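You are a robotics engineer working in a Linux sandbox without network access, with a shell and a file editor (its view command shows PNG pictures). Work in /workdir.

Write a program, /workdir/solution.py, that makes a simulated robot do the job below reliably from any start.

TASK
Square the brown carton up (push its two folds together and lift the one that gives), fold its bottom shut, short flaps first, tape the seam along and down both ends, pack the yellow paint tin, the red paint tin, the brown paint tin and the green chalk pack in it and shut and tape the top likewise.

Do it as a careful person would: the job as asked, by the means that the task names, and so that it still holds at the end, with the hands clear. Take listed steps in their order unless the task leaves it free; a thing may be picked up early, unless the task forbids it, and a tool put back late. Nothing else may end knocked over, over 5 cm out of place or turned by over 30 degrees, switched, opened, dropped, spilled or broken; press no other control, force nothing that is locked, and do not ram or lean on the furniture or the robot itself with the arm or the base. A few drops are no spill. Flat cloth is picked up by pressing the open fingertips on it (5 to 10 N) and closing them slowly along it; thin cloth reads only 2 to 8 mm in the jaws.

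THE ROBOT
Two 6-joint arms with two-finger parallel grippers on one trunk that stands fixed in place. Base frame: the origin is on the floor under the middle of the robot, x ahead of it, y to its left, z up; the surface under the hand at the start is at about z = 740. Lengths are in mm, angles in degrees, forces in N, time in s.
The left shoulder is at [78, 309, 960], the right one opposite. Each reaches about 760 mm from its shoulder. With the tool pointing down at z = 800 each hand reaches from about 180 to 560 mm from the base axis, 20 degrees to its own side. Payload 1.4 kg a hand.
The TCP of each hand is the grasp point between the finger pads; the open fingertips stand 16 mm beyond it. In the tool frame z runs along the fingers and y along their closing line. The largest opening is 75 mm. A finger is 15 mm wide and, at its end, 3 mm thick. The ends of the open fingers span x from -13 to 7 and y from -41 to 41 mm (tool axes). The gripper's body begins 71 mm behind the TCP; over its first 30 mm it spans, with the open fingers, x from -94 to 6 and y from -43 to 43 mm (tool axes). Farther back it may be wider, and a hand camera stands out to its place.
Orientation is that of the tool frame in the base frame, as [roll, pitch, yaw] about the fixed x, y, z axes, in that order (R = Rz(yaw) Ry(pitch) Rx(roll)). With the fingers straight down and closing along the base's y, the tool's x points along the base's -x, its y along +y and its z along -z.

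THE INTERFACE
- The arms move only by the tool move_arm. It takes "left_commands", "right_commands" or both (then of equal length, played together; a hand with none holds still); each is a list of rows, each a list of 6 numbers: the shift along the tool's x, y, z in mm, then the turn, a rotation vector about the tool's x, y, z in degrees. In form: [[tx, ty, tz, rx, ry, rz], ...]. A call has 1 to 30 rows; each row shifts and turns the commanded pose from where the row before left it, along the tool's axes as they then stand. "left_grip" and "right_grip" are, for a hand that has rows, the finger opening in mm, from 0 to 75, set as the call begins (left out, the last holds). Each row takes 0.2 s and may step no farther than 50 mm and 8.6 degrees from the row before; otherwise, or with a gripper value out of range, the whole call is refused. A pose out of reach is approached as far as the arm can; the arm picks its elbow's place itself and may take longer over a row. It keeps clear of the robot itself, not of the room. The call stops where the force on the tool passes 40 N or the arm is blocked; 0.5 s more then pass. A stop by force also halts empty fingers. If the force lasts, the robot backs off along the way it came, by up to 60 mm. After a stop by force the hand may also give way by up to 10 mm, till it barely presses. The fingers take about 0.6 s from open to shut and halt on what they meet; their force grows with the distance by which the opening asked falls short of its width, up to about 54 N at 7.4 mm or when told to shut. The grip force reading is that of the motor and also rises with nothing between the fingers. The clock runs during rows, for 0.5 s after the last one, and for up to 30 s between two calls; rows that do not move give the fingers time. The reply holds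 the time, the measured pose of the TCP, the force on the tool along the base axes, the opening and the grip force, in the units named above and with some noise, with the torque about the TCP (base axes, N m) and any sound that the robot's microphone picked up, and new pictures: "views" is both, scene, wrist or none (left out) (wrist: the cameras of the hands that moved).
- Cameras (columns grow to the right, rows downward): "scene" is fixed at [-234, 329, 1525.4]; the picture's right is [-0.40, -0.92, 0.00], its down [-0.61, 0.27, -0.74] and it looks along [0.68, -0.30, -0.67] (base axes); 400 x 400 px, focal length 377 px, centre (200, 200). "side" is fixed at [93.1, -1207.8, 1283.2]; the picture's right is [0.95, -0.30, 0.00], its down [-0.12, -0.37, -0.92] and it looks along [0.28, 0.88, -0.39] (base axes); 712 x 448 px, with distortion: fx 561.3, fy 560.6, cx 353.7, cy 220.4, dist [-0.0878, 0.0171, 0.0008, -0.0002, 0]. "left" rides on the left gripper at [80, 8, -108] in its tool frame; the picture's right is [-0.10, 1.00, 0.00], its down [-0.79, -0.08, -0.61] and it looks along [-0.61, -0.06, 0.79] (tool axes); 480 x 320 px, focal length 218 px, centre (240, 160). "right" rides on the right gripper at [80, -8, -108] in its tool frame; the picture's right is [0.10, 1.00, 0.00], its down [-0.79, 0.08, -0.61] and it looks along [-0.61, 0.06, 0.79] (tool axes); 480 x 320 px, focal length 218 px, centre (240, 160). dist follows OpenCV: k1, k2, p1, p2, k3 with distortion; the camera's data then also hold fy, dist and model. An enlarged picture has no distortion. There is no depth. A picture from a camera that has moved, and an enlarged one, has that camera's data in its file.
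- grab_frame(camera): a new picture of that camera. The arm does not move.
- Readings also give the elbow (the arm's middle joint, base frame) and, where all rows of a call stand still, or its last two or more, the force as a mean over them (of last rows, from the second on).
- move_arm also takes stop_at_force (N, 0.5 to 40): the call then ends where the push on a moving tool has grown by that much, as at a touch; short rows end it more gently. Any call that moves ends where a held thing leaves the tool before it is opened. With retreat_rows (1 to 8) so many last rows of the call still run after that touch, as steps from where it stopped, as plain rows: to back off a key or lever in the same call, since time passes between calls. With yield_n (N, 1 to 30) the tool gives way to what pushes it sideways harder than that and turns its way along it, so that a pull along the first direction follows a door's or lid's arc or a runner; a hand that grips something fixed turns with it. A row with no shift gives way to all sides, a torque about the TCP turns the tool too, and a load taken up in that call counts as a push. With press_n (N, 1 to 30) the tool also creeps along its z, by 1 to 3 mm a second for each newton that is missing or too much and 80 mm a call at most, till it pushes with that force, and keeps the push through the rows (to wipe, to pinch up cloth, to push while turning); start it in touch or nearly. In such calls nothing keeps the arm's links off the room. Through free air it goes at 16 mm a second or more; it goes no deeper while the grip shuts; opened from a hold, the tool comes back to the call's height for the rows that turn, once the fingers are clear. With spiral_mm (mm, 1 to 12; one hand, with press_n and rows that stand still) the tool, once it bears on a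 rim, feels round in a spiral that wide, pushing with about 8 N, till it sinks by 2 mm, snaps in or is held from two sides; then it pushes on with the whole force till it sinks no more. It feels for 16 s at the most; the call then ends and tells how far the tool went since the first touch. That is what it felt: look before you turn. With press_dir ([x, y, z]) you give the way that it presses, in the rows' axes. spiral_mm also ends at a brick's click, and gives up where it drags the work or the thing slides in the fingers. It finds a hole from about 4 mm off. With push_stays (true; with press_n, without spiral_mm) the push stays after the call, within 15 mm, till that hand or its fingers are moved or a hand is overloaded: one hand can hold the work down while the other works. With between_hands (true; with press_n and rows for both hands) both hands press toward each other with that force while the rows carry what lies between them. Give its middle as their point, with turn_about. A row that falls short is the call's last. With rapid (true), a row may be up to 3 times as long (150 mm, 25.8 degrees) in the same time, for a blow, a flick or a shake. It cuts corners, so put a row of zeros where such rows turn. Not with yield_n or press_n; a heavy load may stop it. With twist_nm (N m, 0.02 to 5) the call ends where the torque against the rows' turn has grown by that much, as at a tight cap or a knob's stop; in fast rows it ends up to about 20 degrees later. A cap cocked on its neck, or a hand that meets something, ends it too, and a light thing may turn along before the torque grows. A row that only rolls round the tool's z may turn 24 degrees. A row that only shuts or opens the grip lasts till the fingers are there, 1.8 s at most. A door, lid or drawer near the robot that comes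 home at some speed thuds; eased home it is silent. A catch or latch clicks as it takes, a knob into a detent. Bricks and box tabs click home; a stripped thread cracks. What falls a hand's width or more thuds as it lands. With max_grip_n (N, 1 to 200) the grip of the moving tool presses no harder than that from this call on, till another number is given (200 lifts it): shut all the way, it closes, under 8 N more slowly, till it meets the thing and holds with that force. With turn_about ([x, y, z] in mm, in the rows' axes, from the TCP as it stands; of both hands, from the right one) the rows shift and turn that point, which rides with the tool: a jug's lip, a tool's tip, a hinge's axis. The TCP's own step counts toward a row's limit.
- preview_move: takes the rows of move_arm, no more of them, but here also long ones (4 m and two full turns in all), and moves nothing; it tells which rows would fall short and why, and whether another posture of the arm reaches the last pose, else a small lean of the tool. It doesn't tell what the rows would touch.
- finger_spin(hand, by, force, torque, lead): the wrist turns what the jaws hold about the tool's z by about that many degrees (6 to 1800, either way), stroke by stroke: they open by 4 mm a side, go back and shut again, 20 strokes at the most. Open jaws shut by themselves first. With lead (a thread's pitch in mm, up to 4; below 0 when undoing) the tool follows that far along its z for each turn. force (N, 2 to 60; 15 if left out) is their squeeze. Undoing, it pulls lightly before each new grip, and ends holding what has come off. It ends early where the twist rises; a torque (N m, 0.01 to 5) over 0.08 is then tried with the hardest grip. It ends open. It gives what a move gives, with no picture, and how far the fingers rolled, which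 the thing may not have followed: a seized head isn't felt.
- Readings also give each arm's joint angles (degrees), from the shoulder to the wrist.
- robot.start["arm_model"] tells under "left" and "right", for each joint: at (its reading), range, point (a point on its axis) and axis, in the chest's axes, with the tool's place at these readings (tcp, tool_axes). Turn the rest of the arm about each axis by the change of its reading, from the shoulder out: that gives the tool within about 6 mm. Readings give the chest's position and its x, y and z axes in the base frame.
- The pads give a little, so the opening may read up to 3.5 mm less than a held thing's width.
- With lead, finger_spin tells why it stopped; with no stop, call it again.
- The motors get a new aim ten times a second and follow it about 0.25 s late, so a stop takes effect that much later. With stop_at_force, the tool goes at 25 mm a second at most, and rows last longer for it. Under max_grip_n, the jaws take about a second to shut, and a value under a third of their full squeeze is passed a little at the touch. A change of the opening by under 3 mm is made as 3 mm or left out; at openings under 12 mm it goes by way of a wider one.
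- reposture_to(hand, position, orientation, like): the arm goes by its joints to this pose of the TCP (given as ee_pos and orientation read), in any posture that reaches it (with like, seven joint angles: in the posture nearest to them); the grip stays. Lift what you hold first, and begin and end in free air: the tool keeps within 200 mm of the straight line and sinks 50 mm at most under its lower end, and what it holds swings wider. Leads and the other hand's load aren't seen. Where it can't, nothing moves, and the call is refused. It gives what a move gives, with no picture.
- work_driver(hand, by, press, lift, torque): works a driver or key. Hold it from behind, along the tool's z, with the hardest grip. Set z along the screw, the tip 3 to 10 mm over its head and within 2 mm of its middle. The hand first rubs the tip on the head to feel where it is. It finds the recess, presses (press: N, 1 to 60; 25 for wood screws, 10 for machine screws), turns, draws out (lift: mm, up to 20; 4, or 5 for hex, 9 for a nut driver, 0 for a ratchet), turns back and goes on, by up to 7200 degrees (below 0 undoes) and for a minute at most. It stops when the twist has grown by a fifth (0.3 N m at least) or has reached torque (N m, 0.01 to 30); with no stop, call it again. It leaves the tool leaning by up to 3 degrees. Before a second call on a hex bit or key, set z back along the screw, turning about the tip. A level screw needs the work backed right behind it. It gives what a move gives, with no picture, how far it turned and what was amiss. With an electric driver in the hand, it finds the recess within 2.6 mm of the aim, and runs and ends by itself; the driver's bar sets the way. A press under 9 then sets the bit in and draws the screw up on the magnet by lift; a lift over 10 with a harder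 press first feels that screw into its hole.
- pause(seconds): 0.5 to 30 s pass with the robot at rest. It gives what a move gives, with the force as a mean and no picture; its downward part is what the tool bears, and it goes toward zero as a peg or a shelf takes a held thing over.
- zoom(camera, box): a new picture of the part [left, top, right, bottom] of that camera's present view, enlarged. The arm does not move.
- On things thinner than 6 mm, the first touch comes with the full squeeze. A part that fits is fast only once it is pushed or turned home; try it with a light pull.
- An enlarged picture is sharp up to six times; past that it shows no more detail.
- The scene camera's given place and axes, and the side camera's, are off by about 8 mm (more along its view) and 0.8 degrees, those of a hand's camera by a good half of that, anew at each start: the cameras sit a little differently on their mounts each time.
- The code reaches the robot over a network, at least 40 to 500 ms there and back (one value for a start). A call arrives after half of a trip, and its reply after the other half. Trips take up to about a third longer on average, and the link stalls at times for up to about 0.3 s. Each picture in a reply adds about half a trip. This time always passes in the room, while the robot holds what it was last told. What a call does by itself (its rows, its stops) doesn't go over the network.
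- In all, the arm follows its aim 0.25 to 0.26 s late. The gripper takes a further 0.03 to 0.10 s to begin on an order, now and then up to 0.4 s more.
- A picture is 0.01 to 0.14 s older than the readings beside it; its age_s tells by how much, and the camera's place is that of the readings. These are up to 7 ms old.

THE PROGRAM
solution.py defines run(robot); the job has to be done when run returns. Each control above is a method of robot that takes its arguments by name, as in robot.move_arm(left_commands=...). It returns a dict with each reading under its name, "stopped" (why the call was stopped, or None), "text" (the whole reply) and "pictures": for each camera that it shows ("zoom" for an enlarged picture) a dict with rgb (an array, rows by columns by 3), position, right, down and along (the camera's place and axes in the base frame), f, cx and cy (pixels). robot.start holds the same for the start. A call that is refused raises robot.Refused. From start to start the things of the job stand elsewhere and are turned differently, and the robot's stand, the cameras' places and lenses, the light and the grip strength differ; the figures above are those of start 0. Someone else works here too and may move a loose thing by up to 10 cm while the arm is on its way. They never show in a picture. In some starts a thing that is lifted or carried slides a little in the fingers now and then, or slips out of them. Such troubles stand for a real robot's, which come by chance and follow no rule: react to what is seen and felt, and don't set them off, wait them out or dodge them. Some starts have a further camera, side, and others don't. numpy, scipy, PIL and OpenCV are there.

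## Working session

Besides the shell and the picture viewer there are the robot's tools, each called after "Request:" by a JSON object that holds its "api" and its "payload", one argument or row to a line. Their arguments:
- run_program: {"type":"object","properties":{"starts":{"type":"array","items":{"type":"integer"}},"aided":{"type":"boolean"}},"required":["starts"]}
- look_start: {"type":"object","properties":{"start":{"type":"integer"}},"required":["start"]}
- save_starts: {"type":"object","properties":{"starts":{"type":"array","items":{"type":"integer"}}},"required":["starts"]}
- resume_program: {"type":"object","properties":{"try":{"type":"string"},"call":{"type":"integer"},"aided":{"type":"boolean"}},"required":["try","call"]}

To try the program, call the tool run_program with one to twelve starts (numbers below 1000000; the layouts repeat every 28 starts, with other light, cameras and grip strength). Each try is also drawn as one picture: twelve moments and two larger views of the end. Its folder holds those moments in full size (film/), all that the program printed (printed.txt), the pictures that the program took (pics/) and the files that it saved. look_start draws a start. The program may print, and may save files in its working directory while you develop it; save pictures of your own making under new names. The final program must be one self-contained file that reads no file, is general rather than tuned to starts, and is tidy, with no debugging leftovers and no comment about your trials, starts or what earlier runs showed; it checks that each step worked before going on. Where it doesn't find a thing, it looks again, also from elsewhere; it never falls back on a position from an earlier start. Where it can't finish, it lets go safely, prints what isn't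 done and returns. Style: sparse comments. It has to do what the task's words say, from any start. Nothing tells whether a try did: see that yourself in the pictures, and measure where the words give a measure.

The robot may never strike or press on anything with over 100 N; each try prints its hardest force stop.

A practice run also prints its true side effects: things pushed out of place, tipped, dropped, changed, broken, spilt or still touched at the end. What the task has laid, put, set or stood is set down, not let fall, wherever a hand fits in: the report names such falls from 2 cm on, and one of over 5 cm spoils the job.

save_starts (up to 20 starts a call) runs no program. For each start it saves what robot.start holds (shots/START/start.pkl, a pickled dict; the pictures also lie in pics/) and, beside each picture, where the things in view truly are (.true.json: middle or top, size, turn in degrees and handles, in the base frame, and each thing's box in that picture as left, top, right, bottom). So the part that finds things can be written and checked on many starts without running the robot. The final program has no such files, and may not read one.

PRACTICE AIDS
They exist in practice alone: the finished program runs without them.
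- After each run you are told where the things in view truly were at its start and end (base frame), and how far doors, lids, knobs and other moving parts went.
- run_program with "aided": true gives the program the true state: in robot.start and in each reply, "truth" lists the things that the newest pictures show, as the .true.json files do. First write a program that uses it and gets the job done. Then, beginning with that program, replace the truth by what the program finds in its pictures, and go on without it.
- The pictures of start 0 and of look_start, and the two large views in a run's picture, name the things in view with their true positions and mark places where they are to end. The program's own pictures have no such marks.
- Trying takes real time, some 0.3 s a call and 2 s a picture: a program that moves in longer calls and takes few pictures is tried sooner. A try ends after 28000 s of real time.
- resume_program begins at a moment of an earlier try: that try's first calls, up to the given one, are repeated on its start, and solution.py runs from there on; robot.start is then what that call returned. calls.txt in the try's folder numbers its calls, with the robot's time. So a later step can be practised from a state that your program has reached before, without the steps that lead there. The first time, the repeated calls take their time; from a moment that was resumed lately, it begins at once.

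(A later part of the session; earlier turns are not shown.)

Request:
{"api": "run_program", "payload": {
  "starts": [112,113,114,115,116,117,118,119,120,121,122,123],
  "aided": false
}}

```text
start 112: the program ran to its end; ended at 570 s after 347 calls; force stops 0; side effects: none; picture: runs/121_start112/film.png
truly, at the start (base frame, mm): brown carton middle [391.0, -208.0, 742.0], turned -110.0 degrees; yellow paint tin middle [368.0, 18.0, 759.0], turned 62.0 degrees; brown carton inside top [350.0, -192.0, 813.0], turned -110.0 degrees; red paint tin middle [369.0, 192.0, 759.0], turned 145.0 degrees; brown paint tin middle [469.0, 87.0, 759.0], turned 75.0 degrees; green chalk pack middle [279.0, 107.0, 753.0], turned -117.0 degrees; brown carton left bottom flap middle [325.0, -151.0, 748.0], turned to 0.0 degrees (shut 90.0, open 0.0); brown carton front bottom flap middle [311.0, -178.0, 742.0], turned to 0.0 degrees (shut 90.0, open 0.0); brown carton left wall middle [402.0, -180.0, 748.0], turned to 2.0 degrees (shut 90.0, open 0.0); brown carton left top flap middle [479.0, -209.0, 748.0], turned to 0.0 degrees (shut 90.0, open 0.0); brown carton back bottom flap middle [262.0, -309.0, 751.0], turned to 0.0 degrees (shut 90.0, open 0.0); brown carton back wall middle [343.0, -339.0, 751.0], turned to 178.0 degrees (shut 90.0, open 0.0); brown carton front top flap middle [472.0, -238.0, 742.0], turned to 0.0 degrees (shut 90.0, open 0.0); brown carton right bottom flap middle [255.0, -338.0, 744.0], turned to -0.0 degrees (shut 90.0, open 0.0); brown carton right wall middle [332.0, -367.0, 744.0], turned to 2.0 degrees (shut 90.0, open 0.0); brown carton back top flap middle [423.0, -369.0, 751.0], turned to 0.0 degrees (shut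 90.0, open 0.0)
truly, at the end (base frame, mm): yellow paint tin middle [417.0, 333.0, 759.0], turned 105.0 degrees; brown carton inside top [350.0, -192.0, 813.0], turned -110.0 degrees; red paint tin middle [513.0, 332.0, 759.0], turned 163.0 degrees; brown paint tin middle [309.0, 337.0, 759.0], turned 46.0 degrees; green chalk pack middle [219.0, 65.0, 753.0], turned -115.0 degrees; brown carton back wall middle [343.0, -339.0, 751.0], turned to 178.0 degrees (shut 90.0, open 0.0); brown carton right wall middle [332.0, -367.0, 744.0], turned to 2.0 degrees (shut 90.0, open 0.0); brown carton right bottom flap middle [255.0, -338.0, 744.0], turned to -0.0 degrees (shut 90.0, open 0.0); brown carton back bottom flap middle [262.0, -309.0, 751.0], turned to 0.0 degrees (shut 90.0, open 0.0); brown carton right top flap middle [409.0, -396.0, 744.0], turned to -0.0 degrees (shut 90.0, open 0.0); brown carton back top flap middle [423.0, -369.0, 751.0], turned to 0.0 degrees (shut 90.0, open 0.0); brown carton front bottom flap middle [311.0, -178.0, 742.0], turned to 0.0 degrees (shut 90.0, open 0.0); red tape gun middle [455.0, -595.0, 769.0], turned -11.0 degrees; brown carton left wall middle [402.0, -180.0, 748.0], turned to 2.0 degrees (shut 90.0, open 0.0); brown carton front top flap middle [472.0, -238.0, 742.0], turned to 0.0 degrees (shut 90.0, open 0.0); brown carton left bottom flap middle [325.0, -151.0, 748.0], turned to 0.0 degrees (shut 90.0, open 0.0)
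truly, parts that move: brown carton left bottom flap turns from 90 (shut) to 0 (open) degrees: 0 at the start, 0 to 0 on the way, 0 at the end; brown carton front bottom flap turns from 90 (shut) to 0 (open) degrees: 0 at the start, 0 to 0 on the way, 0 at the end; brown carton left wall turns from 90 (shut) to 0 (open) degrees: 2 at the start, 2 to 2 on the way, 2 at the end; brown carton left top flap turns from 90 (shut) to 0 (open) degrees: 0 at the start, 0 to 0 on the way, 0 at the end; brown carton back bottom flap turns from 90 (shut) to 0 (open) degrees: 0 at the start, 0 to 0 on the way, 0 at the end; brown carton back wall turns from 90 (shut) to 0 (open) degrees: 178 at the start, 178 to 178 on the way, 178 at the end; brown carton front top flap turns from 90 (shut) to 0 (open) degrees: 0 at the start, 0 to 0 on the way, 0 at the end; brown carton right bottom flap turns from 90 (shut) to 0 (open) degrees: -0 at the start, -0 to -0 on the way, -0 at the end
Stopped: the green chalk pack is out of reach. Not done: make room; square the carton up; stand it on its top; fold the bottom's short flaps; fold the bottom's long flaps; tape the bottom; turn the carton over; pack the yellow paint tin; pack the red paint tin; pack the brown paint tin; pack the green chalk pack; fold the top's short flaps; fold the top's long flaps; tape the top.

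start 113: the program ran to its end; ended at 2054 s after 1105 calls; force stops 0; side effects: none; picture: runs/121_start113/film.png
truly, at the start (base frame, mm): brown carton middle [385.0, -263.0, 742.0], turned -16.0 degrees; yellow paint tin middle [330.0, 47.0, 759.0], turned -167.0 degrees; brown carton inside top [373.0, -306.0, 813.0], turned -16.0 degrees; red paint tin middle [389.0, -61.0, 759.0], turned 134.0 degrees; brown paint tin middle [468.0, 123.0, 759.0], turned 118.0 degrees; green chalk pack middle [378.0, 167.0, 753.0], turned 123.0 degrees; brown carton left wall middle [356.0, -255.0, 748.0], turned to 2.0 degrees (shut 90.0, open 0.0); brown carton left bottom flap middle [333.0, -334.0, 748.0], turned to 0.0 degrees (shut 90.0, open 0.0); brown carton left top flap middle [380.0, -175.0, 748.0], turned to 0.0 degrees (shut 90.0, open 0.0); brown carton front bottom flap middle [361.0, -346.0, 742.0], turned to 0.0 degrees (shut 90.0, open 0.0); brown carton front top flap middle [410.0, -180.0, 742.0], turned to 0.0 degrees (shut 90.0, open 0.0); brown carton back wall middle [519.0, -303.0, 751.0], turned to 178.0 degrees (shut 90.0, open 0.0); brown carton back bottom flap middle [495.0, -385.0, 751.0], turned to 0.0 degrees (shut 90.0, open 0.0); brown carton back top flap middle [544.0, -220.0, 751.0], turned to 0.0 degrees (shut 90.0, open 0.0); brown carton right bottom flap middle [525.0, -390.0, 744.0], turned to -0.0 degrees (shut 90.0, open 0.0); red tape gun middle [479.0, -561.0, 769.0], turned -12.0 degrees
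truly, at the end (base frame, mm): brown carton middle [524.0, 10.0, 792.0], turned -26.0 degrees; yellow paint tin middle [512.0, -106.0, 766.0], turned -20.0 degrees; brown carton inside top [492.0, -54.0, 748.0], turned -26.0 degrees; red paint tin middle [476.0, -4.0, 766.0], turned 139.0 degrees; brown paint tin middle [545.0, -38.0, 766.0], turned 10.0 degrees; green chalk pack middle [446.0, -67.0, 760.0], turned -116.0 degrees; red tape gun middle [479.0, -560.0, 769.0], turned -12.0 degrees; brown carton back wall middle [466.0, -122.0, 792.0], turned to 92.8 degrees (shut 90.0, open 0.0); brown carton back top flap middle [482.0, -90.0, 843.0], turned to 90.2 degrees (shut 90.0, open 0.0); brown carton left top flap middle [436.0, -25.0, 839.0], turned to 90.0 degrees (shut 90.0, open 0.0); brown carton right top flap middle [553.0, -86.0, 839.0], turned to 90.0 degrees (shut 90.0, open 0.0)
truly, parts that move: brown carton left wall turns from 90 (shut) to 0 (open) degrees: 2 at the start, 2 to 135 on the way, 87.2 at the end; brown carton left bottom flap turns from 90 (shut) to 0 (open) degrees: 0 at the start, 0 to 139.2 on the way, 89.7 at the end; brown carton left top flap turns from 90 (shut) to 0 (open) degrees: 0 at the start, 0 to 137.8 on the way, 90 at the end; brown carton front bottom flap turns from 90 (shut) to 0 (open) degrees: 0 at the start, -1.6 to 90.3 on the way, 90 at the end; brown carton front top flap turns from 90 (shut) to 0 (open) degrees: 0 at the start, -0.2 to 90.3 on the way, 90.3 at the end; brown carton back wall turns from 90 (shut) to 0 (open) degrees: 178 at the start, 45 to 178 on the way, 92.8 at the end; brown carton back bottom flap turns from 90 (shut) to 0 (open) degrees: 0 at the start, -17.7 to 90.3 on the way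, 90 at the end; brown carton back top flap turns from 90 (shut) to 0 (open) degrees: 0 at the start, -1.9 to 90.3 on the way, 90.2 at the end
The carton is packed and taped shut.

start 114: the program ran to its end; ended at 2023 s after 1090 calls; force stops 0; side effects: none; picture: runs/121_start114/film.png
truly, at the start (base frame, mm): brown carton middle [351.0, -74.0, 742.0], turned -88.0 degrees; yellow paint tin middle [592.0, 59.0, 759.0], turned 168.0 degrees; brown carton inside top [307.0, -76.0, 813.0], turned -88.0 degrees; red paint tin middle [454.0, 216.0, 759.0], turned 146.0 degrees; brown paint tin middle [361.0, 132.0, 759.0], turned -132.0 degrees; green chalk pack middle [470.0, 106.0, 753.0], turned -173.0 degrees; brown carton left bottom flap middle [268.0, -47.0, 748.0], turned to 0.0 degrees (shut 90.0, open 0.0); brown carton front bottom flap middle [265.0, -77.0, 742.0], turned to 0.0 degrees (shut 90.0, open 0.0); brown carton left wall middle [350.0, -44.0, 748.0], turned to 2.0 degrees (shut 90.0, open 0.0); brown carton back bottom flap middle [270.0, -217.0, 751.0], turned to 0.0 degrees (shut 90.0, open 0.0); brown carton back wall middle [356.0, -214.0, 751.0], turned to 178.0 degrees (shut 90.0, open 0.0); brown carton right bottom flap middle [275.0, -247.0, 744.0], turned to -0.0 degrees (shut 90.0, open 0.0); brown carton left top flap middle [433.0, -41.0, 748.0], turned to 0.0 degrees (shut 90.0, open 0.0); brown carton front top flap middle [437.0, -71.0, 742.0], turned to 0.0 degrees (shut 90.0, open 0.0); brown carton right wall middle [357.0, -244.0, 744.0], turned to 2.0 degrees (shut 90.0, open 0.0); brown carton back top flap middle [442.0, -211.0, 751.0], turned to 0.0 degrees (shut 90.0, open 0.0)
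truly, at the end (base frame, mm): brown carton middle [529.0, 2.0, 792.0], turned -27.0 degrees; yellow paint tin middle [516.0, -118.0, 766.0], turned -64.0 degrees; brown carton inside top [496.0, -62.0, 748.0], turned -27.0 degrees; red paint tin middle [485.0, -6.0, 766.0], turned 42.0 degrees; brown paint tin middle [553.0, -44.0, 766.0], turned 169.0 degrees; green chalk pack middle [453.0, -74.0, 760.0], turned -118.0 degrees; red tape gun middle [508.0, -446.0, 769.0], turned 22.0 degrees; brown carton back wall middle [469.0, -128.0, 792.0], turned to 92.8 degrees (shut 90.0, open 0.0); brown carton back top flap middle [486.0, -97.0, 843.0], turned to 90.0 degrees (shut 90.0, open 0.0); brown carton left top flap middle [441.0, -31.0, 839.0], turned to 90.0 degrees (shut 90.0, open 0.0)
truly, parts that move: brown carton left bottom flap turns from 90 (shut) to 0 (open) degrees: 0 at the start, 0 to 137.4 on the way, 89.7 at the end; brown carton front bottom flap turns from 90 (shut) to 0 (open) degrees: 0 at the start, -1.1 to 90.4 on the way, 90 at the end; brown carton left wall turns from 90 (shut) to 0 (open) degrees: 2 at the start, 2 to 135 on the way, 87.2 at the end; brown carton back bottom flap turns from 90 (shut) to 0 (open) degrees: 0 at the start, -19.2 to 90.3 on the way, 90 at the end; brown carton back wall turns from 90 (shut) to 0 (open) degrees: 178 at the start, 45 to 178 on the way, 92.8 at the end; brown carton right bottom flap turns from 90 (shut) to 0 (open) degrees: -0 at the start, -0 to 136 on the way, 89.7 at the end; brown carton left top flap turns from 90 (shut) to 0 (open) degrees: 0 at the start, 0 to 137.7 on the way, 90 at the end; brown carton front top flap turns from 90 (shut) to 0 (open) degrees: 0 at the start, -0.4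 to 90.3 on the way, 90.3 at the end
The carton is packed and taped shut.

start 115: the program ran to its end; ended at 1547 s after 831 calls; force stops 1, the hardest at 40 N; side effects: none; picture: runs/121_start115/film.png
truly, at the start (base frame, mm): brown carton middle [495.0, -48.0, 742.0], turned -97.0 degrees; yellow paint tin middle [517.0, 207.0, 759.0], turned -108.0 degrees; brown carton inside top [451.0, -43.0, 813.0], turned -97.0 degrees; red paint tin middle [504.0, 114.0, 759.0], turned 166.0 degrees; brown paint tin middle [593.0, 173.0, 759.0], turned -179.0 degrees; green chalk pack middle [582.0, 327.0, 753.0], turned -18.0 degrees; brown carton front bottom flap middle [409.0, -38.0, 742.0], turned to 0.0 degrees (shut 90.0, open 0.0); brown carton back bottom flap middle [393.0, -177.0, 751.0], turned to 0.0 degrees (shut 90.0, open 0.0); brown carton left bottom flap middle [416.0, -9.0, 748.0], turned to 0.0 degrees (shut 90.0, open 0.0); brown carton right bottom flap middle [394.0, -208.0, 744.0], turned to -0.0 degrees (shut 90.0, open 0.0); brown carton back wall middle [479.0, -187.0, 751.0], turned to 178.0 degrees (shut 90.0, open 0.0); brown carton left wall middle [498.0, -18.0, 748.0], turned to 2.0 degrees (shut 90.0, open 0.0); brown carton right wall middle [475.0, -217.0, 744.0], turned to 2.0 degrees (shut 90.0, open 0.0); brown carton left top flap middle [580.0, -28.0, 748.0], turned to 0.0 degrees (shut 90.0, open 0.0); brown carton front top flap middle [581.0, -58.0, 742.0], turned to 0.0 degrees (shut 90.0, open 0.0); brown carton back top flap middle [565.0, -197.0, 751.0], turned to 0.0 degrees (shut 90.0, open 0.0)
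truly, at the end (base frame, mm): brown carton middle [383.0, -30.0, 861.0], turned -93.0 degrees; yellow paint tin middle [483.0, 338.0, 759.0], turned -144.0 degrees; brown carton inside top [454.0, -34.0, 906.0], turned -93.0 degrees; red paint tin middle [474.0, 438.0, 759.0], turned -171.0 degrees; brown paint tin middle [418.0, 279.0, 759.0], turned -166.0 degrees; green chalk pack middle [582.0, 327.0, 753.0], turned -18.0 degrees; brown carton right wall middle [449.0, -142.0, 861.0], turned to 84.8 degrees (shut 90.0, open 0.0); brown carton right bottom flap middle [453.0, -109.0, 921.0], turned to 69.4 degrees (shut 90.0, open 0.0); brown carton front bottom flap middle [383.0, -31.0, 948.0], turned to 0.3 degrees (shut 90.0, open 0.0); brown carton left bottom flap middle [459.0, 62.0, 944.0], turned to 0.0 degrees (shut 90.0, open 0.0); brown carton right top flap middle [449.0, -142.0, 779.0], turned to -0.4 degrees (shut 90.0, open 0.0); brown carton left wall middle [459.0, 62.0, 861.0], turned to 84.8 degrees (shut 90.0, open 0.0); brown carton back bottom flap middle [530.0, -50.0, 947.0], turned to -7.6 degrees (shut 90.0, open 0.0)
truly, parts that move: brown carton front bottom flap turns from 90 (shut) to 0 (open) degrees: 0 at the start, 0 to 2.3 on the way, 0.3 at the end; brown carton back bottom flap turns from 90 (shut) to 0 (open) degrees: 0 at the start, -19.8 to 0 on the way, -7.6 at the end; brown carton left bottom flap turns from 90 (shut) to 0 (open) degrees: 0 at the start, 0 to 0 on the way, 0 at the end; brown carton right bottom flap turns from 90 (shut) to 0 (open) degrees: -0 at the start, -0 to 133.2 on the way, 69.4 at the end; brown carton back wall turns from 90 (shut) to 0 (open) degrees: 178 at the start, 45 to 178 on the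 way, 95.2 at the end; brown carton left wall turns from 90 (shut) to 0 (open) degrees: 2 at the start, 2 to 135 on the way, 84.8 at the end; brown carton right wall turns from 90 (shut) to 0 (open) degrees: 2 at the start, 2 to 135 on the way, 84.8 at the end; brown carton left top flap turns from 90 (shut) to 0 (open) degrees: 0 at the start, 0 to 0 on the way, 0 at the end
Stopped: the carton does not get to where there is room. Not done: fold the bottom's short flaps; fold the bottom's long flaps; tape the bottom; turn the carton over; pack the yellow paint tin; pack the red paint tin; pack the brown paint tin; pack the green chalk pack; fold the top's short flaps; fold the top's long flaps; tape the top.

start 116: the program ran to its end; ended at 2163 s after 1180 calls; force stops 0; side effects: none; picture: runs/121_start116/film.png
truly, at the start (base frame, mm): brown carton middle [370.0, -160.0, 742.0], turned -90.0 degrees; yellow paint tin middle [412.0, -17.0, 759.0], turned -178.0 degrees; brown carton inside top [325.0, -160.0, 813.0], turned -90.0 degrees; red paint tin middle [554.0, 7.0, 759.0], turned 107.0 degrees; brown paint tin middle [445.0, 180.0, 759.0], turned 11.0 degrees; green chalk pack middle [361.0, 83.0, 753.0], turned -141.0 degrees; brown carton left wall middle [370.0, -130.0, 748.0], turned to 2.0 degrees (shut 90.0, open 0.0); brown carton left bottom flap middle [288.0, -130.0, 748.0], turned to 0.0 degrees (shut 90.0, open 0.0); brown carton front bottom flap middle [284.0, -160.0, 742.0], turned to 0.0 degrees (shut 90.0, open 0.0); brown carton back wall middle [370.0, -300.0, 751.0], turned to 178.0 degrees (shut 90.0, open 0.0); brown carton back bottom flap middle [284.0, -300.0, 751.0], turned to 0.0 degrees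 (shut 90.0, open 0.0); brown carton left top flap middle [452.0, -130.0, 748.0], turned to 0.0 degrees (shut 90.0, open 0.0); brown carton front top flap middle [456.0, -160.0, 742.0], turned to 0.0 degrees (shut 90.0, open 0.0); brown carton right wall middle [370.0, -330.0, 744.0], turned to 2.0 degrees (shut 90.0, open 0.0); brown carton back top flap middle [456.0, -300.0, 751.0], turned to 0.0 degrees (shut 90.0, open 0.0); brown carton right bottom flap middle [288.0, -330.0, 744.0], turned to -0.0 degrees (shut 90.0, open 0.0)
truly, at the end (base frame, mm): brown carton middle [488.0, 3.0, 792.0], turned -27.0 degrees; yellow paint tin middle [474.0, -116.0, 766.0], turned -102.0 degrees; brown carton inside top [455.0, -61.0, 748.0], turned -27.0 degrees; red paint tin middle [440.0, -8.0, 766.0], turned 3.0 degrees; brown paint tin middle [509.0, -45.0, 766.0], turned -142.0 degrees; green chalk pack middle [409.0, -73.0, 760.0], turned -117.0 degrees; red tape gun middle [404.0, -558.0, 769.0], turned 12.0 degrees; brown carton back wall middle [428.0, -127.0, 792.0], turned to 92.8 degrees (shut 90.0, open 0.0); brown carton back top flap middle [445.0, -96.0, 843.0], turned to 90.1 degrees (shut 90.0, open 0.0); brown carton left top flap middle [400.0, -30.0, 839.0], turned to 90.0 degrees (shut 90.0, open 0.0)
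truly, parts that move: brown carton left wall turns from 90 (shut) to 0 (open) degrees: 2 at the start, 2 to 135 on the way, 87.2 at the end; brown carton left bottom flap turns from 90 (shut) to 0 (open) degrees: 0 at the start, 0 to 151.2 on the way, 89.7 at the end; brown carton front bottom flap turns from 90 (shut) to 0 (open) degrees: 0 at the start, -2.3 to 90.4 on the way, 90 at the end; brown carton back wall turns from 90 (shut) to 0 (open) degrees: 178 at the start, 45 to 178 on the way, 92.8 at the end; brown carton back bottom flap turns from 90 (shut) to 0 (open) degrees: 0 at the start, -17.1 to 90.3 on the way, 90 at the end; brown carton left top flap turns from 90 (shut) to 0 (open) degrees: 0 at the start, 0 to 137.7 on the way, 90 at the end; brown carton front top flap turns from 90 (shut) to 0 (open) degrees: 0 at the start, -0.1 to 90.3 on the way, 90.3 at the end; brown carton right wall turns from 90 (shut) to 0 (open) degrees: 2 at the start, 2 to 135 on the way, 87.2 at the end
The carton is packed and taped shut.

start 117: the program ran to its end; ended at 2102 s after 1116 calls; force stops 0; side effects: none; picture: runs/121_start117/film.png
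truly, at the start (base frame, mm): yellow paint tin middle [366.0, 205.0, 759.0], turned -86.0 degrees; brown carton inside top [478.0, 49.0, 813.0], turned -91.0 degrees; red paint tin middle [386.0, 310.0, 759.0], turned 104.0 degrees; brown paint tin middle [290.0, 126.0, 759.0], turned -154.0 degrees; green chalk pack middle [600.0, 218.0, 753.0], turned 178.0 degrees; brown carton back bottom flap middle [433.0, -89.0, 751.0], turned to 0.0 degrees (shut 90.0, open 0.0); brown carton front bottom flap middle [436.0, 50.0, 742.0], turned to 0.0 degrees (shut 90.0, open 0.0); brown carton left bottom flap middle [440.0, 80.0, 748.0], turned to 0.0 degrees (shut 90.0, open 0.0); brown carton right bottom flap middle [436.0, -120.0, 744.0], turned to -0.0 degrees (shut 90.0, open 0.0); brown carton back wall middle [519.0, -91.0, 751.0], turned to 178.0 degrees (shut 90.0, open 0.0); brown carton left wall middle [523.0, 79.0, 748.0], turned to 2.0 degrees (shut 90.0, open 0.0); brown carton right wall middle [518.0, -122.0, 744.0], turned to 2.0 degrees (shut 90.0, open 0.0); brown carton back top flap middle [605.0, -93.0, 751.0], turned to 0.0 degrees (shut 90.0, open 0.0); brown carton left top flap middle [605.0, 77.0, 748.0], turned to 0.0 degrees (shut 90.0, open 0.0); brown carton front top flap middle [609.0, 46.0, 742.0], turned to 0.0 degrees (shut 90.0, open 0.0); brown carton right top flap middle [601.0, -123.0, 744.0], turned to -0.0 degrees (shut 90.0, open 0.0)
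truly, at the end (base frame, mm): brown carton middle [512.0, -1.0, 792.0], turned -29.0 degrees; yellow paint tin middle [494.0, -121.0, 766.0], turned -8.0 degrees; brown carton inside top [477.0, -64.0, 748.0], turned -29.0 degrees; red paint tin middle [467.0, -10.0, 766.0], turned -14.0 degrees; brown paint tin middle [535.0, -47.0, 766.0], turned -177.0 degrees; green chalk pack middle [433.0, -75.0, 760.0], turned -119.0 degrees; red tape gun middle [436.0, -430.0, 769.0], turned 26.0 degrees; brown carton back wall middle [448.0, -130.0, 792.0], turned to 92.8 degrees (shut 90.0, open 0.0); brown carton back top flap middle [465.0, -98.0, 843.0], turned to 90.0 degrees (shut 90.0, open 0.0); brown carton right top flap middle [537.0, -98.0, 839.0], turned to 90.0 degrees (shut 90.0, open 0.0); brown carton left top flap middle [423.0, -32.0, 839.0], turned to 90.0 degrees (shut 90.0, open 0.0)
truly, parts that move: brown carton back bottom flap turns from 90 (shut) to 0 (open) degrees: 0 at the start, -19.3 to 90.3 on the way, 90 at the end; brown carton front bottom flap turns from 90 (shut) to 0 (open) degrees: 0 at the start, -1.2 to 90.3 on the way, 90 at the end; brown carton left bottom flap turns from 90 (shut) to 0 (open) degrees: 0 at the start, 0 to 150.3 on the way, 89.7 at the end; brown carton right bottom flap turns from 90 (shut) to 0 (open) degrees: -0 at the start, -0 to 135 on the way, 89.7 at the end; brown carton back wall turns from 90 (shut) to 0 (open) degrees: 178 at the start, 45 to 178 on the way, 92.8 at the end; brown carton left wall turns from 90 (shut) to 0 (open) degrees: 2 at the start, 2 to 135 on the way, 87.2 at the end; brown carton right wall turns from 90 (shut) to 0 (open) degrees: 2 at the start, 2 to 135 on the way, 87.2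 at the end; brown carton back top flap turns from 90 (shut) to 0 (open) degrees: 0 at the start, -0.6 to 90.3 on the way, 90 at the end
The carton is packed and taped shut.

start 118: the program ran to its end; ended at 1905 s after 1017 calls; force stops 0; side effects: none; picture: runs/121_start118/film.png
truly, at the start (base frame, mm): brown carton middle [420.0, -60.0, 742.0], turned -90.0 degrees; yellow paint tin middle [457.0, 199.0, 759.0], turned 2.0 degrees; brown carton inside top [375.0, -60.0, 813.0], turned -90.0 degrees; red paint tin middle [604.0, 130.0, 759.0], turned -175.0 degrees; brown paint tin middle [474.0, 302.0, 759.0], turned -159.0 degrees; green chalk pack middle [342.0, 296.0, 753.0], turned -70.0 degrees; brown carton left bottom flap middle [338.0, -30.0, 748.0], turned to 0.0 degrees (shut 90.0, open 0.0); brown carton front bottom flap middle [334.0, -60.0, 742.0], turned to 0.0 degrees (shut 90.0, open 0.0); brown carton left wall middle [420.0, -30.0, 748.0], turned to 2.0 degrees (shut 90.0, open 0.0); brown carton back bottom flap middle [334.0, -200.0, 751.0], turned to 0.0 degrees (shut 90.0, open 0.0); brown carton right bottom flap middle [338.0, -230.0, 744.0], turned to -0.0 degrees (shut 90.0, open 0.0); brown carton back wall middle [420.0, -200.0, 751.0], turned to 178.0 degrees (shut 90.0, open 0.0); brown carton left top flap middle [502.0, -30.0, 748.0], turned to 0.0 degrees (shut 90.0, open 0.0); brown carton front top flap middle [506.0, -60.0, 742.0], turned to 0.0 degrees (shut 90.0, open 0.0); brown carton right wall middle [420.0, -230.0, 744.0], turned to 2.0 degrees (shut 90.0, open 0.0); brown carton back top flap middle [506.0, -200.0, 751.0], turned to 0.0 degrees (shut 90.0, open 0.0)
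truly, at the end (base frame, mm): brown carton middle [524.0, 5.0, 792.0], turned -27.0 degrees; yellow paint tin middle [515.0, -115.0, 766.0], turned 118.0 degrees; brown carton inside top [491.0, -59.0, 748.0], turned -27.0 degrees; red paint tin middle [479.0, -9.0, 766.0], turned 55.0 degrees; brown paint tin middle [547.0, -42.0, 766.0], turned 122.0 degrees; green chalk pack middle [450.0, -70.0, 760.0], turned 62.0 degrees; red tape gun middle [455.0, -455.0, 769.0], turned 10.0 degrees; brown carton back wall middle [463.0, -125.0, 792.0], turned to 92.8 degrees (shut 90.0, open 0.0); brown carton back top flap middle [480.0, -94.0, 843.0], turned to 90.2 degrees (shut 90.0, open 0.0); brown carton left top flap middle [436.0, -28.0, 839.0], turned to 90.0 degrees (shut 90.0, open 0.0); brown carton right top flap middle [552.0, -92.0, 839.0], turned to 90.0 degrees (shut 90.0, open 0.0)
truly, parts that move: brown carton left bottom flap turns from 90 (shut) to 0 (open) degrees: 0 at the start, 0 to 136.8 on the way, 89.7 at the end; brown carton front bottom flap turns from 90 (shut) to 0 (open) degrees: 0 at the start, -0.8 to 90.3 on the way, 90 at the end; brown carton left wall turns from 90 (shut) to 0 (open) degrees: 2 at the start, 2 to 135 on the way, 87.2 at the end; brown carton back bottom flap turns from 90 (shut) to 0 (open) degrees: 0 at the start, -19.6 to 90.3 on the way, 90 at the end; brown carton right bottom flap turns from 90 (shut) to 0 (open) degrees: -0 at the start, -0 to 134.1 on the way, 89.7 at the end; brown carton back wall turns from 90 (shut) to 0 (open) degrees: 178 at the start, 45 to 178 on the way, 92.8 at the end; brown carton left top flap turns from 90 (shut) to 0 (open) degrees: 0 at the start, 0 to 137.8 on the way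, 90 at the end; brown carton front top flap turns from 90 (shut) to 0 (open) degrees: 0 at the start, -0.1 to 90.3 on the way, 90.3 at the end
The carton is packed and taped shut.

start 119: the program ran to its end; ended at 2123 s after 1105 calls; force stops 0; side effects: none; picture: runs/121_start119/film.png
truly, at the start (base frame, mm): brown carton middle [297.0, -180.0, 742.0], turned -63.0 degrees; yellow paint tin middle [468.0, -109.0, 759.0], turned 124.0 degrees; brown carton inside top [257.0, -200.0, 813.0], turned -63.0 degrees; red paint tin middle [393.0, 74.0, 759.0], turned -12.0 degrees; brown paint tin middle [487.0, -19.0, 759.0], turned 145.0 degrees; green chalk pack middle [314.0, 137.0, 753.0], turned 75.0 degrees; brown carton back wall middle [360.0, -305.0, 751.0], turned to 178.0 degrees (shut 90.0, open 0.0); brown carton back bottom flap middle [282.0, -343.0, 751.0], turned to 0.0 degrees (shut 90.0, open 0.0); brown carton front bottom flap middle [220.0, -218.0, 742.0], turned to 0.0 degrees (shut 90.0, open 0.0); brown carton right wall middle [373.0, -332.0, 744.0], turned to 2.0 degrees (shut 90.0, open 0.0); brown carton left wall middle [284.0, -153.0, 748.0], turned to 2.0 degrees (shut 90.0, open 0.0); brown carton right bottom flap middle [299.0, -369.0, 744.0], turned to -0.0 degrees (shut 90.0, open 0.0); brown carton left bottom flap middle [210.0, -190.0, 748.0], turned to 0.0 degrees (shut 90.0, open 0.0); brown carton back top flap middle [437.0, -266.0, 751.0], turned to 0.0 degrees (shut 90.0, open 0.0); brown carton front top flap middle [374.0, -141.0, 742.0], turned to 0.0 degrees (shut 90.0, open 0.0); brown carton right top flap middle [447.0, -295.0, 744.0], turned to -0.0 degrees (shut 90.0, open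 0.0)
truly, at the end (base frame, mm): brown carton middle [478.0, 161.0, 792.0], turned -17.0 degrees; yellow paint tin middle [487.0, 44.0, 766.0], turned -172.0 degrees; brown carton inside top [457.0, 92.0, 748.0], turned -17.0 degrees; red paint tin middle [429.0, 142.0, 766.0], turned -85.0 degrees; brown paint tin middle [502.0, 121.0, 766.0], turned 117.0 degrees; green chalk pack middle [414.0, 76.0, 760.0], turned -107.0 degrees; red tape gun middle [451.0, -552.0, 769.0], turned 3.0 degrees; brown carton left top flap middle [397.0, 112.0, 839.0], turned to 90.0 degrees (shut 90.0, open 0.0); brown carton front top flap middle [468.0, 127.0, 843.0], turned to 90.3 degrees (shut 90.0, open 0.0); brown carton left wall middle [363.0, 121.0, 792.0], turned to 87.2 degrees (shut 90.0, open 0.0); brown carton back top flap middle [453.0, 56.0, 843.0], turned to 90.1 degrees (shut 90.0, open 0.0); brown carton left bottom flap middle [397.0, 112.0, 745.0], turned to 89.7 degrees (shut 90.0, open 0.0); brown carton front bottom flap middle [468.0, 127.0, 742.0], turned to 90.0 degrees (shut 90.0, open 0.0)
truly, parts that move: brown carton back wall turns from 90 (shut) to 0 (open) degrees: 178 at the start, 45 to 178 on the way, 92.8 at the end; brown carton back bottom flap turns from 90 (shut) to 0 (open) degrees: 0 at the start, -20.9 to 90.3 on the way, 90 at the end; brown carton front bottom flap turns from 90 (shut) to 0 (open) degrees: 0 at the start, -0.4 to 90.3 on the way, 90 at the end; brown carton right wall turns from 90 (shut) to 0 (open) degrees: 2 at the start, 2 to 135.1 on the way, 87.2 at the end; brown carton left wall turns from 90 (shut) to 0 (open) degrees: 2 at the start, 2 to 135 on the way, 87.2 at the end; brown carton right bottom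 flap turns from 90 (shut) to 0 (open) degrees: -0 at the start, -0 to 134.6 on the way, 89.7 at the end; brown carton left bottom flap turns from 90 (shut) to 0 (open) degrees: 0 at the start, 0 to 149.4 on the way, 89.7 at the end; brown carton back top flap turns from 90 (shut) to 0 (open) degrees: 0 at the start, -0.8 to 90.3 on the way, 90.1 at the end
The carton is packed and taped shut.

start 120: the program ran to its end; ended at 2372 s after 1129 calls; force stops 0; side effects: none; picture: runs/121_start120/film.png
truly, at the start (base frame, mm): brown carton middle [432.0, -101.0, 742.0], turned -107.0 degrees; yellow paint tin middle [497.0, 205.0, 759.0], turned 14.0 degrees; brown carton inside top [389.0, -89.0, 813.0], turned -107.0 degrees; red paint tin middle [591.0, 226.0, 759.0], turned -89.0 degrees; brown paint tin middle [416.0, 64.0, 759.0], turned -45.0 degrees; green chalk pack middle [330.0, 215.0, 753.0], turned 101.0 degrees; brown carton left bottom flap middle [361.0, -49.0, 748.0], turned to 0.0 degrees (shut 90.0, open 0.0); brown carton front bottom flap middle [349.0, -77.0, 742.0], turned to 0.0 degrees (shut 90.0, open 0.0); brown carton back bottom flap middle [309.0, -211.0, 751.0], turned to 0.0 degrees (shut 90.0, open 0.0); brown carton left wall middle [440.0, -73.0, 748.0], turned to 2.0 degrees (shut 90.0, open 0.0); brown carton right bottom flap middle [304.0, -241.0, 744.0], turned to -0.0 degrees (shut 90.0, open 0.0); brown carton back wall middle [391.0, -236.0, 751.0], turned to 178.0 degrees (shut 90.0, open 0.0); brown carton left top flap middle [519.0, -96.0, 748.0], turned to 0.0 degrees (shut 90.0, open 0.0); brown carton front top flap middle [514.0, -126.0, 742.0], turned to 0.0 degrees (shut 90.0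, open 0.0); brown carton back top flap middle [474.0, -260.0, 751.0], turned to 0.0 degrees (shut 90.0, open 0.0)
truly, at the end (base frame, mm): brown carton middle [506.0, 0.0, 792.0], turned -33.0 degrees; yellow paint tin middle [483.0, -121.0, 766.0], turned 44.0 degrees; brown carton inside top [467.0, -61.0, 748.0], turned -33.0 degrees; red paint tin middle [459.0, -9.0, 766.0], turned -133.0 degrees; brown paint tin middle [523.0, -51.0, 766.0], turned -134.0 degrees; green chalk pack middle [421.0, -70.0, 760.0], turned 57.0 degrees; red tape gun middle [475.0, -461.0, 769.0], turned -8.0 degrees; brown carton back wall middle [434.0, -125.0, 792.0], turned to 92.8 degrees (shut 90.0, open 0.0); brown carton back top flap middle [453.0, -95.0, 843.0], turned to 90.1 degrees (shut 90.0, open 0.0); brown carton right top flap middle [525.0, -100.0, 839.0], turned to 89.9 degrees (shut 90.0, open 0.0); brown carton left top flap middle [415.0, -26.0, 839.0], turned to 89.9 degrees (shut 90.0, open 0.0)
truly, parts that move: brown carton left bottom flap turns from 90 (shut) to 0 (open) degrees: 0 at the start, 0 to 138 on the way, 89.7 at the end; brown carton front bottom flap turns from 90 (shut) to 0 (open) degrees: 0 at the start, -0.5 to 90.4 on the way, 90 at the end; brown carton back bottom flap turns from 90 (shut) to 0 (open) degrees: 0 at the start, -19.6 to 90.3 on the way, 90 at the end; brown carton left wall turns from 90 (shut) to 0 (open) degrees: 2 at the start, 2 to 135 on the way, 87.2 at the end; brown carton right bottom flap turns from 90 (shut) to 0 (open) degrees: -0 at the start, -0 to 137 on the way, 89.7 at the end; brown carton back wall turns from 90 (shut) to 0 (open) degrees: 178 at the start, 45 to 178 on the way, 92.8 at the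 end; brown carton left top flap turns from 90 (shut) to 0 (open) degrees: 0 at the start, 0 to 137.8 on the way, 89.9 at the end; brown carton front top flap turns from 90 (shut) to 0 (open) degrees: 0 at the start, -0.8 to 90.2 on the way, 90.2 at the end
The carton is packed and taped shut.

start 121: the program ran to its end; ended at 1964 s after 1080 calls; force stops 0; side effects: none; picture: runs/121_start121/film.png
truly, at the start (base frame, mm): brown carton middle [370.0, -139.0, 742.0], turned -93.0 degrees; yellow paint tin middle [633.0, 81.0, 759.0], turned 119.0 degrees; brown carton inside top [326.0, -137.0, 813.0], turned -93.0 degrees; red paint tin middle [493.0, 170.0, 759.0], turned 118.0 degrees; brown paint tin middle [473.0, 68.0, 759.0], turned -53.0 degrees; green chalk pack middle [317.0, 46.0, 753.0], turned 7.0 degrees; brown carton back wall middle [362.0, -279.0, 751.0], turned to 178.0 degrees (shut 90.0, open 0.0); brown carton left wall middle [372.0, -109.0, 748.0], turned to 2.0 degrees (shut 90.0, open 0.0); brown carton back bottom flap middle [276.0, -274.0, 751.0], turned to 0.0 degrees (shut 90.0, open 0.0); brown carton front bottom flap middle [284.0, -134.0, 742.0], turned to 0.0 degrees (shut 90.0, open 0.0); brown carton left bottom flap middle [290.0, -104.0, 748.0], turned to 0.0 degrees (shut 90.0, open 0.0); brown carton right wall middle [361.0, -309.0, 744.0], turned to 2.0 degrees (shut 90.0, open 0.0); brown carton right bottom flap middle [278.0, -304.0, 744.0], turned to -0.0 degrees (shut 90.0, open 0.0); brown carton back top flap middle [448.0, -284.0, 751.0], turned to 0.0 degrees (shut 90.0, open 0.0); brown carton front top flap middle [456.0, -144.0, 742.0], turned to 0.0 degrees (shut 90.0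, open 0.0); brown carton left top flap middle [454.0, -114.0, 748.0], turned to 0.0 degrees (shut 90.0, open 0.0)
truly, at the end (base frame, mm): brown carton middle [506.0, 1.0, 792.0], turned -33.0 degrees; yellow paint tin middle [480.0, -114.0, 766.0], turned -134.0 degrees; brown carton inside top [467.0, -59.0, 748.0], turned -33.0 degrees; red paint tin middle [459.0, -4.0, 766.0], turned 65.0 degrees; brown paint tin middle [520.0, -49.0, 766.0], turned -146.0 degrees; green chalk pack middle [422.0, -68.0, 760.0], turned 57.0 degrees; red tape gun middle [445.0, -536.0, 769.0], turned 31.0 degrees; brown carton back wall middle [433.0, -123.0, 792.0], turned to 92.8 degrees (shut 90.0, open 0.0); brown carton back top flap middle [452.0, -93.0, 843.0], turned to 90.1 degrees (shut 90.0, open 0.0); brown carton right top flap middle [524.0, -99.0, 839.0], turned to 89.9 degrees (shut 90.0, open 0.0); brown carton left top flap middle [415.0, -23.0, 839.0], turned to 89.9 degrees (shut 90.0, open 0.0)
truly, parts that move: brown carton back wall turns from 90 (shut) to 0 (open) degrees: 178 at the start, 45 to 178 on the way, 92.8 at the end; brown carton left wall turns from 90 (shut) to 0 (open) degrees: 2 at the start, 2 to 135 on the way, 87.2 at the end; brown carton back bottom flap turns from 90 (shut) to 0 (open) degrees: 0 at the start, -19.9 to 90.3 on the way, 90 at the end; brown carton front bottom flap turns from 90 (shut) to 0 (open) degrees: 0 at the start, -0.9 to 90.4 on the way, 90 at the end; brown carton left bottom flap turns from 90 (shut) to 0 (open) degrees: 0 at the start, 0 to 139.4 on the way, 89.7 at the end; brown carton right wall turns from 90 (shut) to 0 (open) degrees: 2 at the start, 2 to 135 on the way, 87.2 at the end; brown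 carton right bottom flap turns from 90 (shut) to 0 (open) degrees: -0 at the start, -0 to 134.7 on the way, 89.7 at the end; brown carton back top flap turns from 90 (shut) to 0 (open) degrees: 0 at the start, -1.2 to 90.4 on the way, 90.1 at the end
The carton is packed and taped shut.

start 122: the program ran to its end; ended at 2083 s after 1172 calls; force stops 0; side effects: none; picture: runs/121_start122/film.png
truly, at the start (base frame, mm): yellow paint tin middle [596.0, 237.0, 759.0], turned 115.0 degrees; brown carton inside top [475.0, -110.0, 813.0], turned -90.0 degrees; red paint tin middle [499.0, 28.0, 759.0], turned -18.0 degrees; brown paint tin middle [413.0, 65.0, 759.0], turned -165.0 degrees; green chalk pack middle [389.0, 174.0, 753.0], turned -36.0 degrees; brown carton left bottom flap middle [438.0, -80.0, 748.0], turned to 0.0 degrees (shut 90.0, open 0.0); brown carton front bottom flap middle [434.0, -110.0, 742.0], turned to 0.0 degrees (shut 90.0, open 0.0); brown carton back bottom flap middle [434.0, -250.0, 751.0], turned to 0.0 degrees (shut 90.0, open 0.0); brown carton left wall middle [520.0, -80.0, 748.0], turned to 2.0 degrees (shut 90.0, open 0.0); brown carton right bottom flap middle [438.0, -280.0, 744.0], turned to -0.0 degrees (shut 90.0, open 0.0); brown carton back wall middle [520.0, -250.0, 751.0], turned to 178.0 degrees (shut 90.0, open 0.0); brown carton right wall middle [520.0, -280.0, 744.0], turned to 2.0 degrees (shut 90.0, open 0.0); brown carton left top flap middle [602.0, -80.0, 748.0], turned to 0.0 degrees (shut 90.0, open 0.0); brown carton front top flap middle [606.0, -110.0, 742.0], turned to 0.0 degrees (shut 90.0, open 0.0); brown carton back top flap middle [606.0, -250.0, 751.0],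 turned to 0.0 degrees (shut 90.0, open 0.0)
truly, at the end (base frame, mm): brown carton middle [527.0, 5.0, 792.0], turned -28.0 degrees; yellow paint tin middle [510.0, -115.0, 766.0], turned -176.0 degrees; brown carton inside top [493.0, -58.0, 748.0], turned -28.0 degrees; red paint tin middle [482.0, -9.0, 766.0], turned -115.0 degrees; brown paint tin middle [545.0, -42.0, 766.0], turned 114.0 degrees; green chalk pack middle [447.0, -70.0, 760.0], turned -118.0 degrees; red tape gun middle [547.0, -507.0, 769.0], turned 11.0 degrees; brown carton back wall middle [464.0, -125.0, 792.0], turned to 92.8 degrees (shut 90.0, open 0.0); brown carton back top flap middle [481.0, -93.0, 843.0], turned to 90.1 degrees (shut 90.0, open 0.0); brown carton right top flap middle [553.0, -92.0, 839.0], turned to 90.0 degrees (shut 90.0, open 0.0); brown carton left top flap middle [438.0, -27.0, 839.0], turned to 90.0 degrees (shut 90.0, open 0.0)
truly, parts that move: brown carton left bottom flap turns from 90 (shut) to 0 (open) degrees: 0 at the start, 0 to 136.5 on the way, 89.7 at the end; brown carton front bottom flap turns from 90 (shut) to 0 (open) degrees: 0 at the start, -0.7 to 90.4 on the way, 90 at the end; brown carton back bottom flap turns from 90 (shut) to 0 (open) degrees: 0 at the start, -19.2 to 90.3 on the way, 90 at the end; brown carton left wall turns from 90 (shut) to 0 (open) degrees: 2 at the start, 2 to 135 on the way, 87.2 at the end; brown carton right bottom flap turns from 90 (shut) to 0 (open) degrees: -0 at the start, -0 to 135.9 on the way, 89.7 at the end; brown carton back wall turns from 90 (shut) to 0 (open) degrees: 178 at the start, 45 to 178 on the way, 92.8 at the end; brown carton right wall turns from 90 (shut) to 0 (open)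 degrees: 2 at the start, 2 to 135 on the way, 87.2 at the end; brown carton left top flap turns from 90 (shut) to 0 (open) degrees: 0 at the start, 0 to 137.8 on the way, 90 at the end
The carton is packed and taped shut.

start 123: the program ran to its end; ended at 2036 s after 1110 calls; force stops 0; side effects: none; picture: runs/121_start123/film.png
truly, at the start (base frame, mm): brown carton middle [361.0, -160.0, 742.0], turned -95.0 degrees; yellow paint tin middle [477.0, 31.0, 759.0], turned 102.0 degrees; brown carton inside top [316.0, -156.0, 813.0], turned -95.0 degrees; red paint tin middle [423.0, 111.0, 759.0], turned -177.0 degrees; brown paint tin middle [326.0, 27.0, 759.0], turned -120.0 degrees; green chalk pack middle [522.0, 198.0, 753.0], turned 24.0 degrees; brown carton left bottom flap middle [281.0, -123.0, 748.0], turned to 0.0 degrees (shut 90.0, open 0.0); brown carton front bottom flap middle [275.0, -153.0, 742.0], turned to 0.0 degrees (shut 90.0, open 0.0); brown carton left wall middle [363.0, -130.0, 748.0], turned to 2.0 degrees (shut 90.0, open 0.0); brown carton back bottom flap middle [262.0, -292.0, 751.0], turned to 0.0 degrees (shut 90.0, open 0.0); brown carton left top flap middle [445.0, -138.0, 748.0], turned to 0.0 degrees (shut 90.0, open 0.0); brown carton back wall middle [348.0, -300.0, 751.0], turned to 178.0 degrees (shut 90.0, open 0.0); brown carton front top flap middle [447.0, -168.0, 742.0], turned to 0.0 degrees (shut 90.0, open 0.0); brown carton right bottom flap middle [264.0, -323.0, 744.0], turned to -0.0 degrees (shut 90.0, open 0.0); brown carton right wall middle [346.0, -330.0, 744.0], turned to 2.0 degrees (shut 90.0, open 0.0); brown carton back top flap middle [434.0, -307.0, 751.0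], turned to 0.0 degrees (shut 90.0, open 0.0)
truly, at the end (base frame, mm): brown carton middle [504.0, -3.0, 792.0], turned -35.0 degrees; yellow paint tin middle [476.0, -119.0, 766.0], turned -156.0 degrees; brown carton inside top [464.0, -62.0, 748.0], turned -35.0 degrees; red paint tin middle [458.0, -13.0, 766.0], turned 56.0 degrees; brown paint tin middle [522.0, -57.0, 766.0], turned -160.0 degrees; green chalk pack middle [419.0, -70.0, 760.0], turned 55.0 degrees; red tape gun middle [481.0, -540.0, 769.0], turned 16.0 degrees; brown carton back wall middle [428.0, -125.0, 792.0], turned to 92.8 degrees (shut 90.0, open 0.0); brown carton back top flap middle [449.0, -96.0, 843.0], turned to 90.1 degrees (shut 90.0, open 0.0); brown carton right top flap middle [520.0, -103.0, 839.0], turned to 90.0 degrees (shut 90.0, open 0.0); brown carton left top flap middle [413.0, -25.0, 839.0], turned to 90.0 degrees (shut 90.0, open 0.0)
truly, parts that move: brown carton left bottom flap turns from 90 (shut) to 0 (open) degrees: 0 at the start, 0 to 153.3 on the way, 89.7 at the end; brown carton front bottom flap turns from 90 (shut) to 0 (open) degrees: 0 at the start, -1.9 to 90.3 on the way, 90 at the end; brown carton left wall turns from 90 (shut) to 0 (open) degrees: 2 at the start, 2 to 135 on the way, 87.2 at the end; brown carton back bottom flap turns from 90 (shut) to 0 (open) degrees: 0 at the start, -18.8 to 90.3 on the way, 90 at the end; brown carton left top flap turns from 90 (shut) to 0 (open) degrees: 0 at the start, 0 to 137.8 on the way, 90 at the end; brown carton back wall turns from 90 (shut) to 0 (open) degrees: 178 at the start, 45 to 178 on the way, 92.8 at the end; brown carton front top flap turns from 90 (shut) to 0 (open) degrees: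 0 at the start, -1.1 to 90.3 on the way, 90.3 at the end; brown carton right bottom flap turns from 90 (shut) to 0 (open) degrees: -0 at the start, -0 to 135.3 on the way, 89.7 at the end
The carton is packed and taped shut.
```

```bash
cd /workdir; ls runs/121_start112 runs/121_start115; wc -l runs/121_start115/calls.txt; cut -c1-160 runs/121_start115/calls.txt | grep -n -iE "stop|reposture" | head -20; sed -n 150,200p runs/121_start112/calls.txt | cut -c1-140
```

```text
runs/121_start112:
calls.txt
film
film.png
pics
printed.txt
solution.py

runs/121_start115:
calls.txt
film
film.png
pics
printed.txt
solution.py
831 runs/121_start115/calls.txt
68:68 131.2 s reposture_to
150 265.1 s move_arm
151 266.9 s move_arm
152 271.3 s move_arm
153 272.8 s move_arm
154 273.9 s move_arm
155 274.9 s move_arm
156 275.9 s move_arm
157 277.4 s move_arm
158 278.4 s move_arm
159 280.2 s move_arm
160 282.0 s move_arm
161 282.4 s grab_frame
162 285.3 s move_arm
163 285.6 s grab_frame
164 287.6 s move_arm
165 288.0 s grab_frame
166 289.4 s move_arm
167 290.5 s move_arm
168 291.5 s move_arm
169 292.5 s move_arm
170 293.6 s move_arm
171 294.6 s move_arm
172 296.0 s move_arm
173 298.0 s move_arm
174 299.9 s move_arm
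175 304.1 s move_arm
176 305.5 s move_arm
177 306.6 s move_arm
178 307.6 s move_arm
179 308.6 s move_arm
180 309.6 s move_arm
181 310.7 s move_arm
182 312.1 s move_arm
183 313.2 s move_arm
184 315.0 s move_arm
185 316.9 s move_arm
186 317.2 s grab_frame
187 320.5 s move_arm
188 321.8 s move_arm
189 322.8 s move_arm
190 324.0 s move_arm
191 325.1 s move_arm
192 326.1 s move_arm
193 327.1 s move_arm
194 328.2 s move_arm
195 329.6 s move_arm
196 332.3 s move_arm
197 334.3 s move_arm
198 334.7 s grab_frame
199 338.2 s move_arm
200 339.7 s move_arm
```

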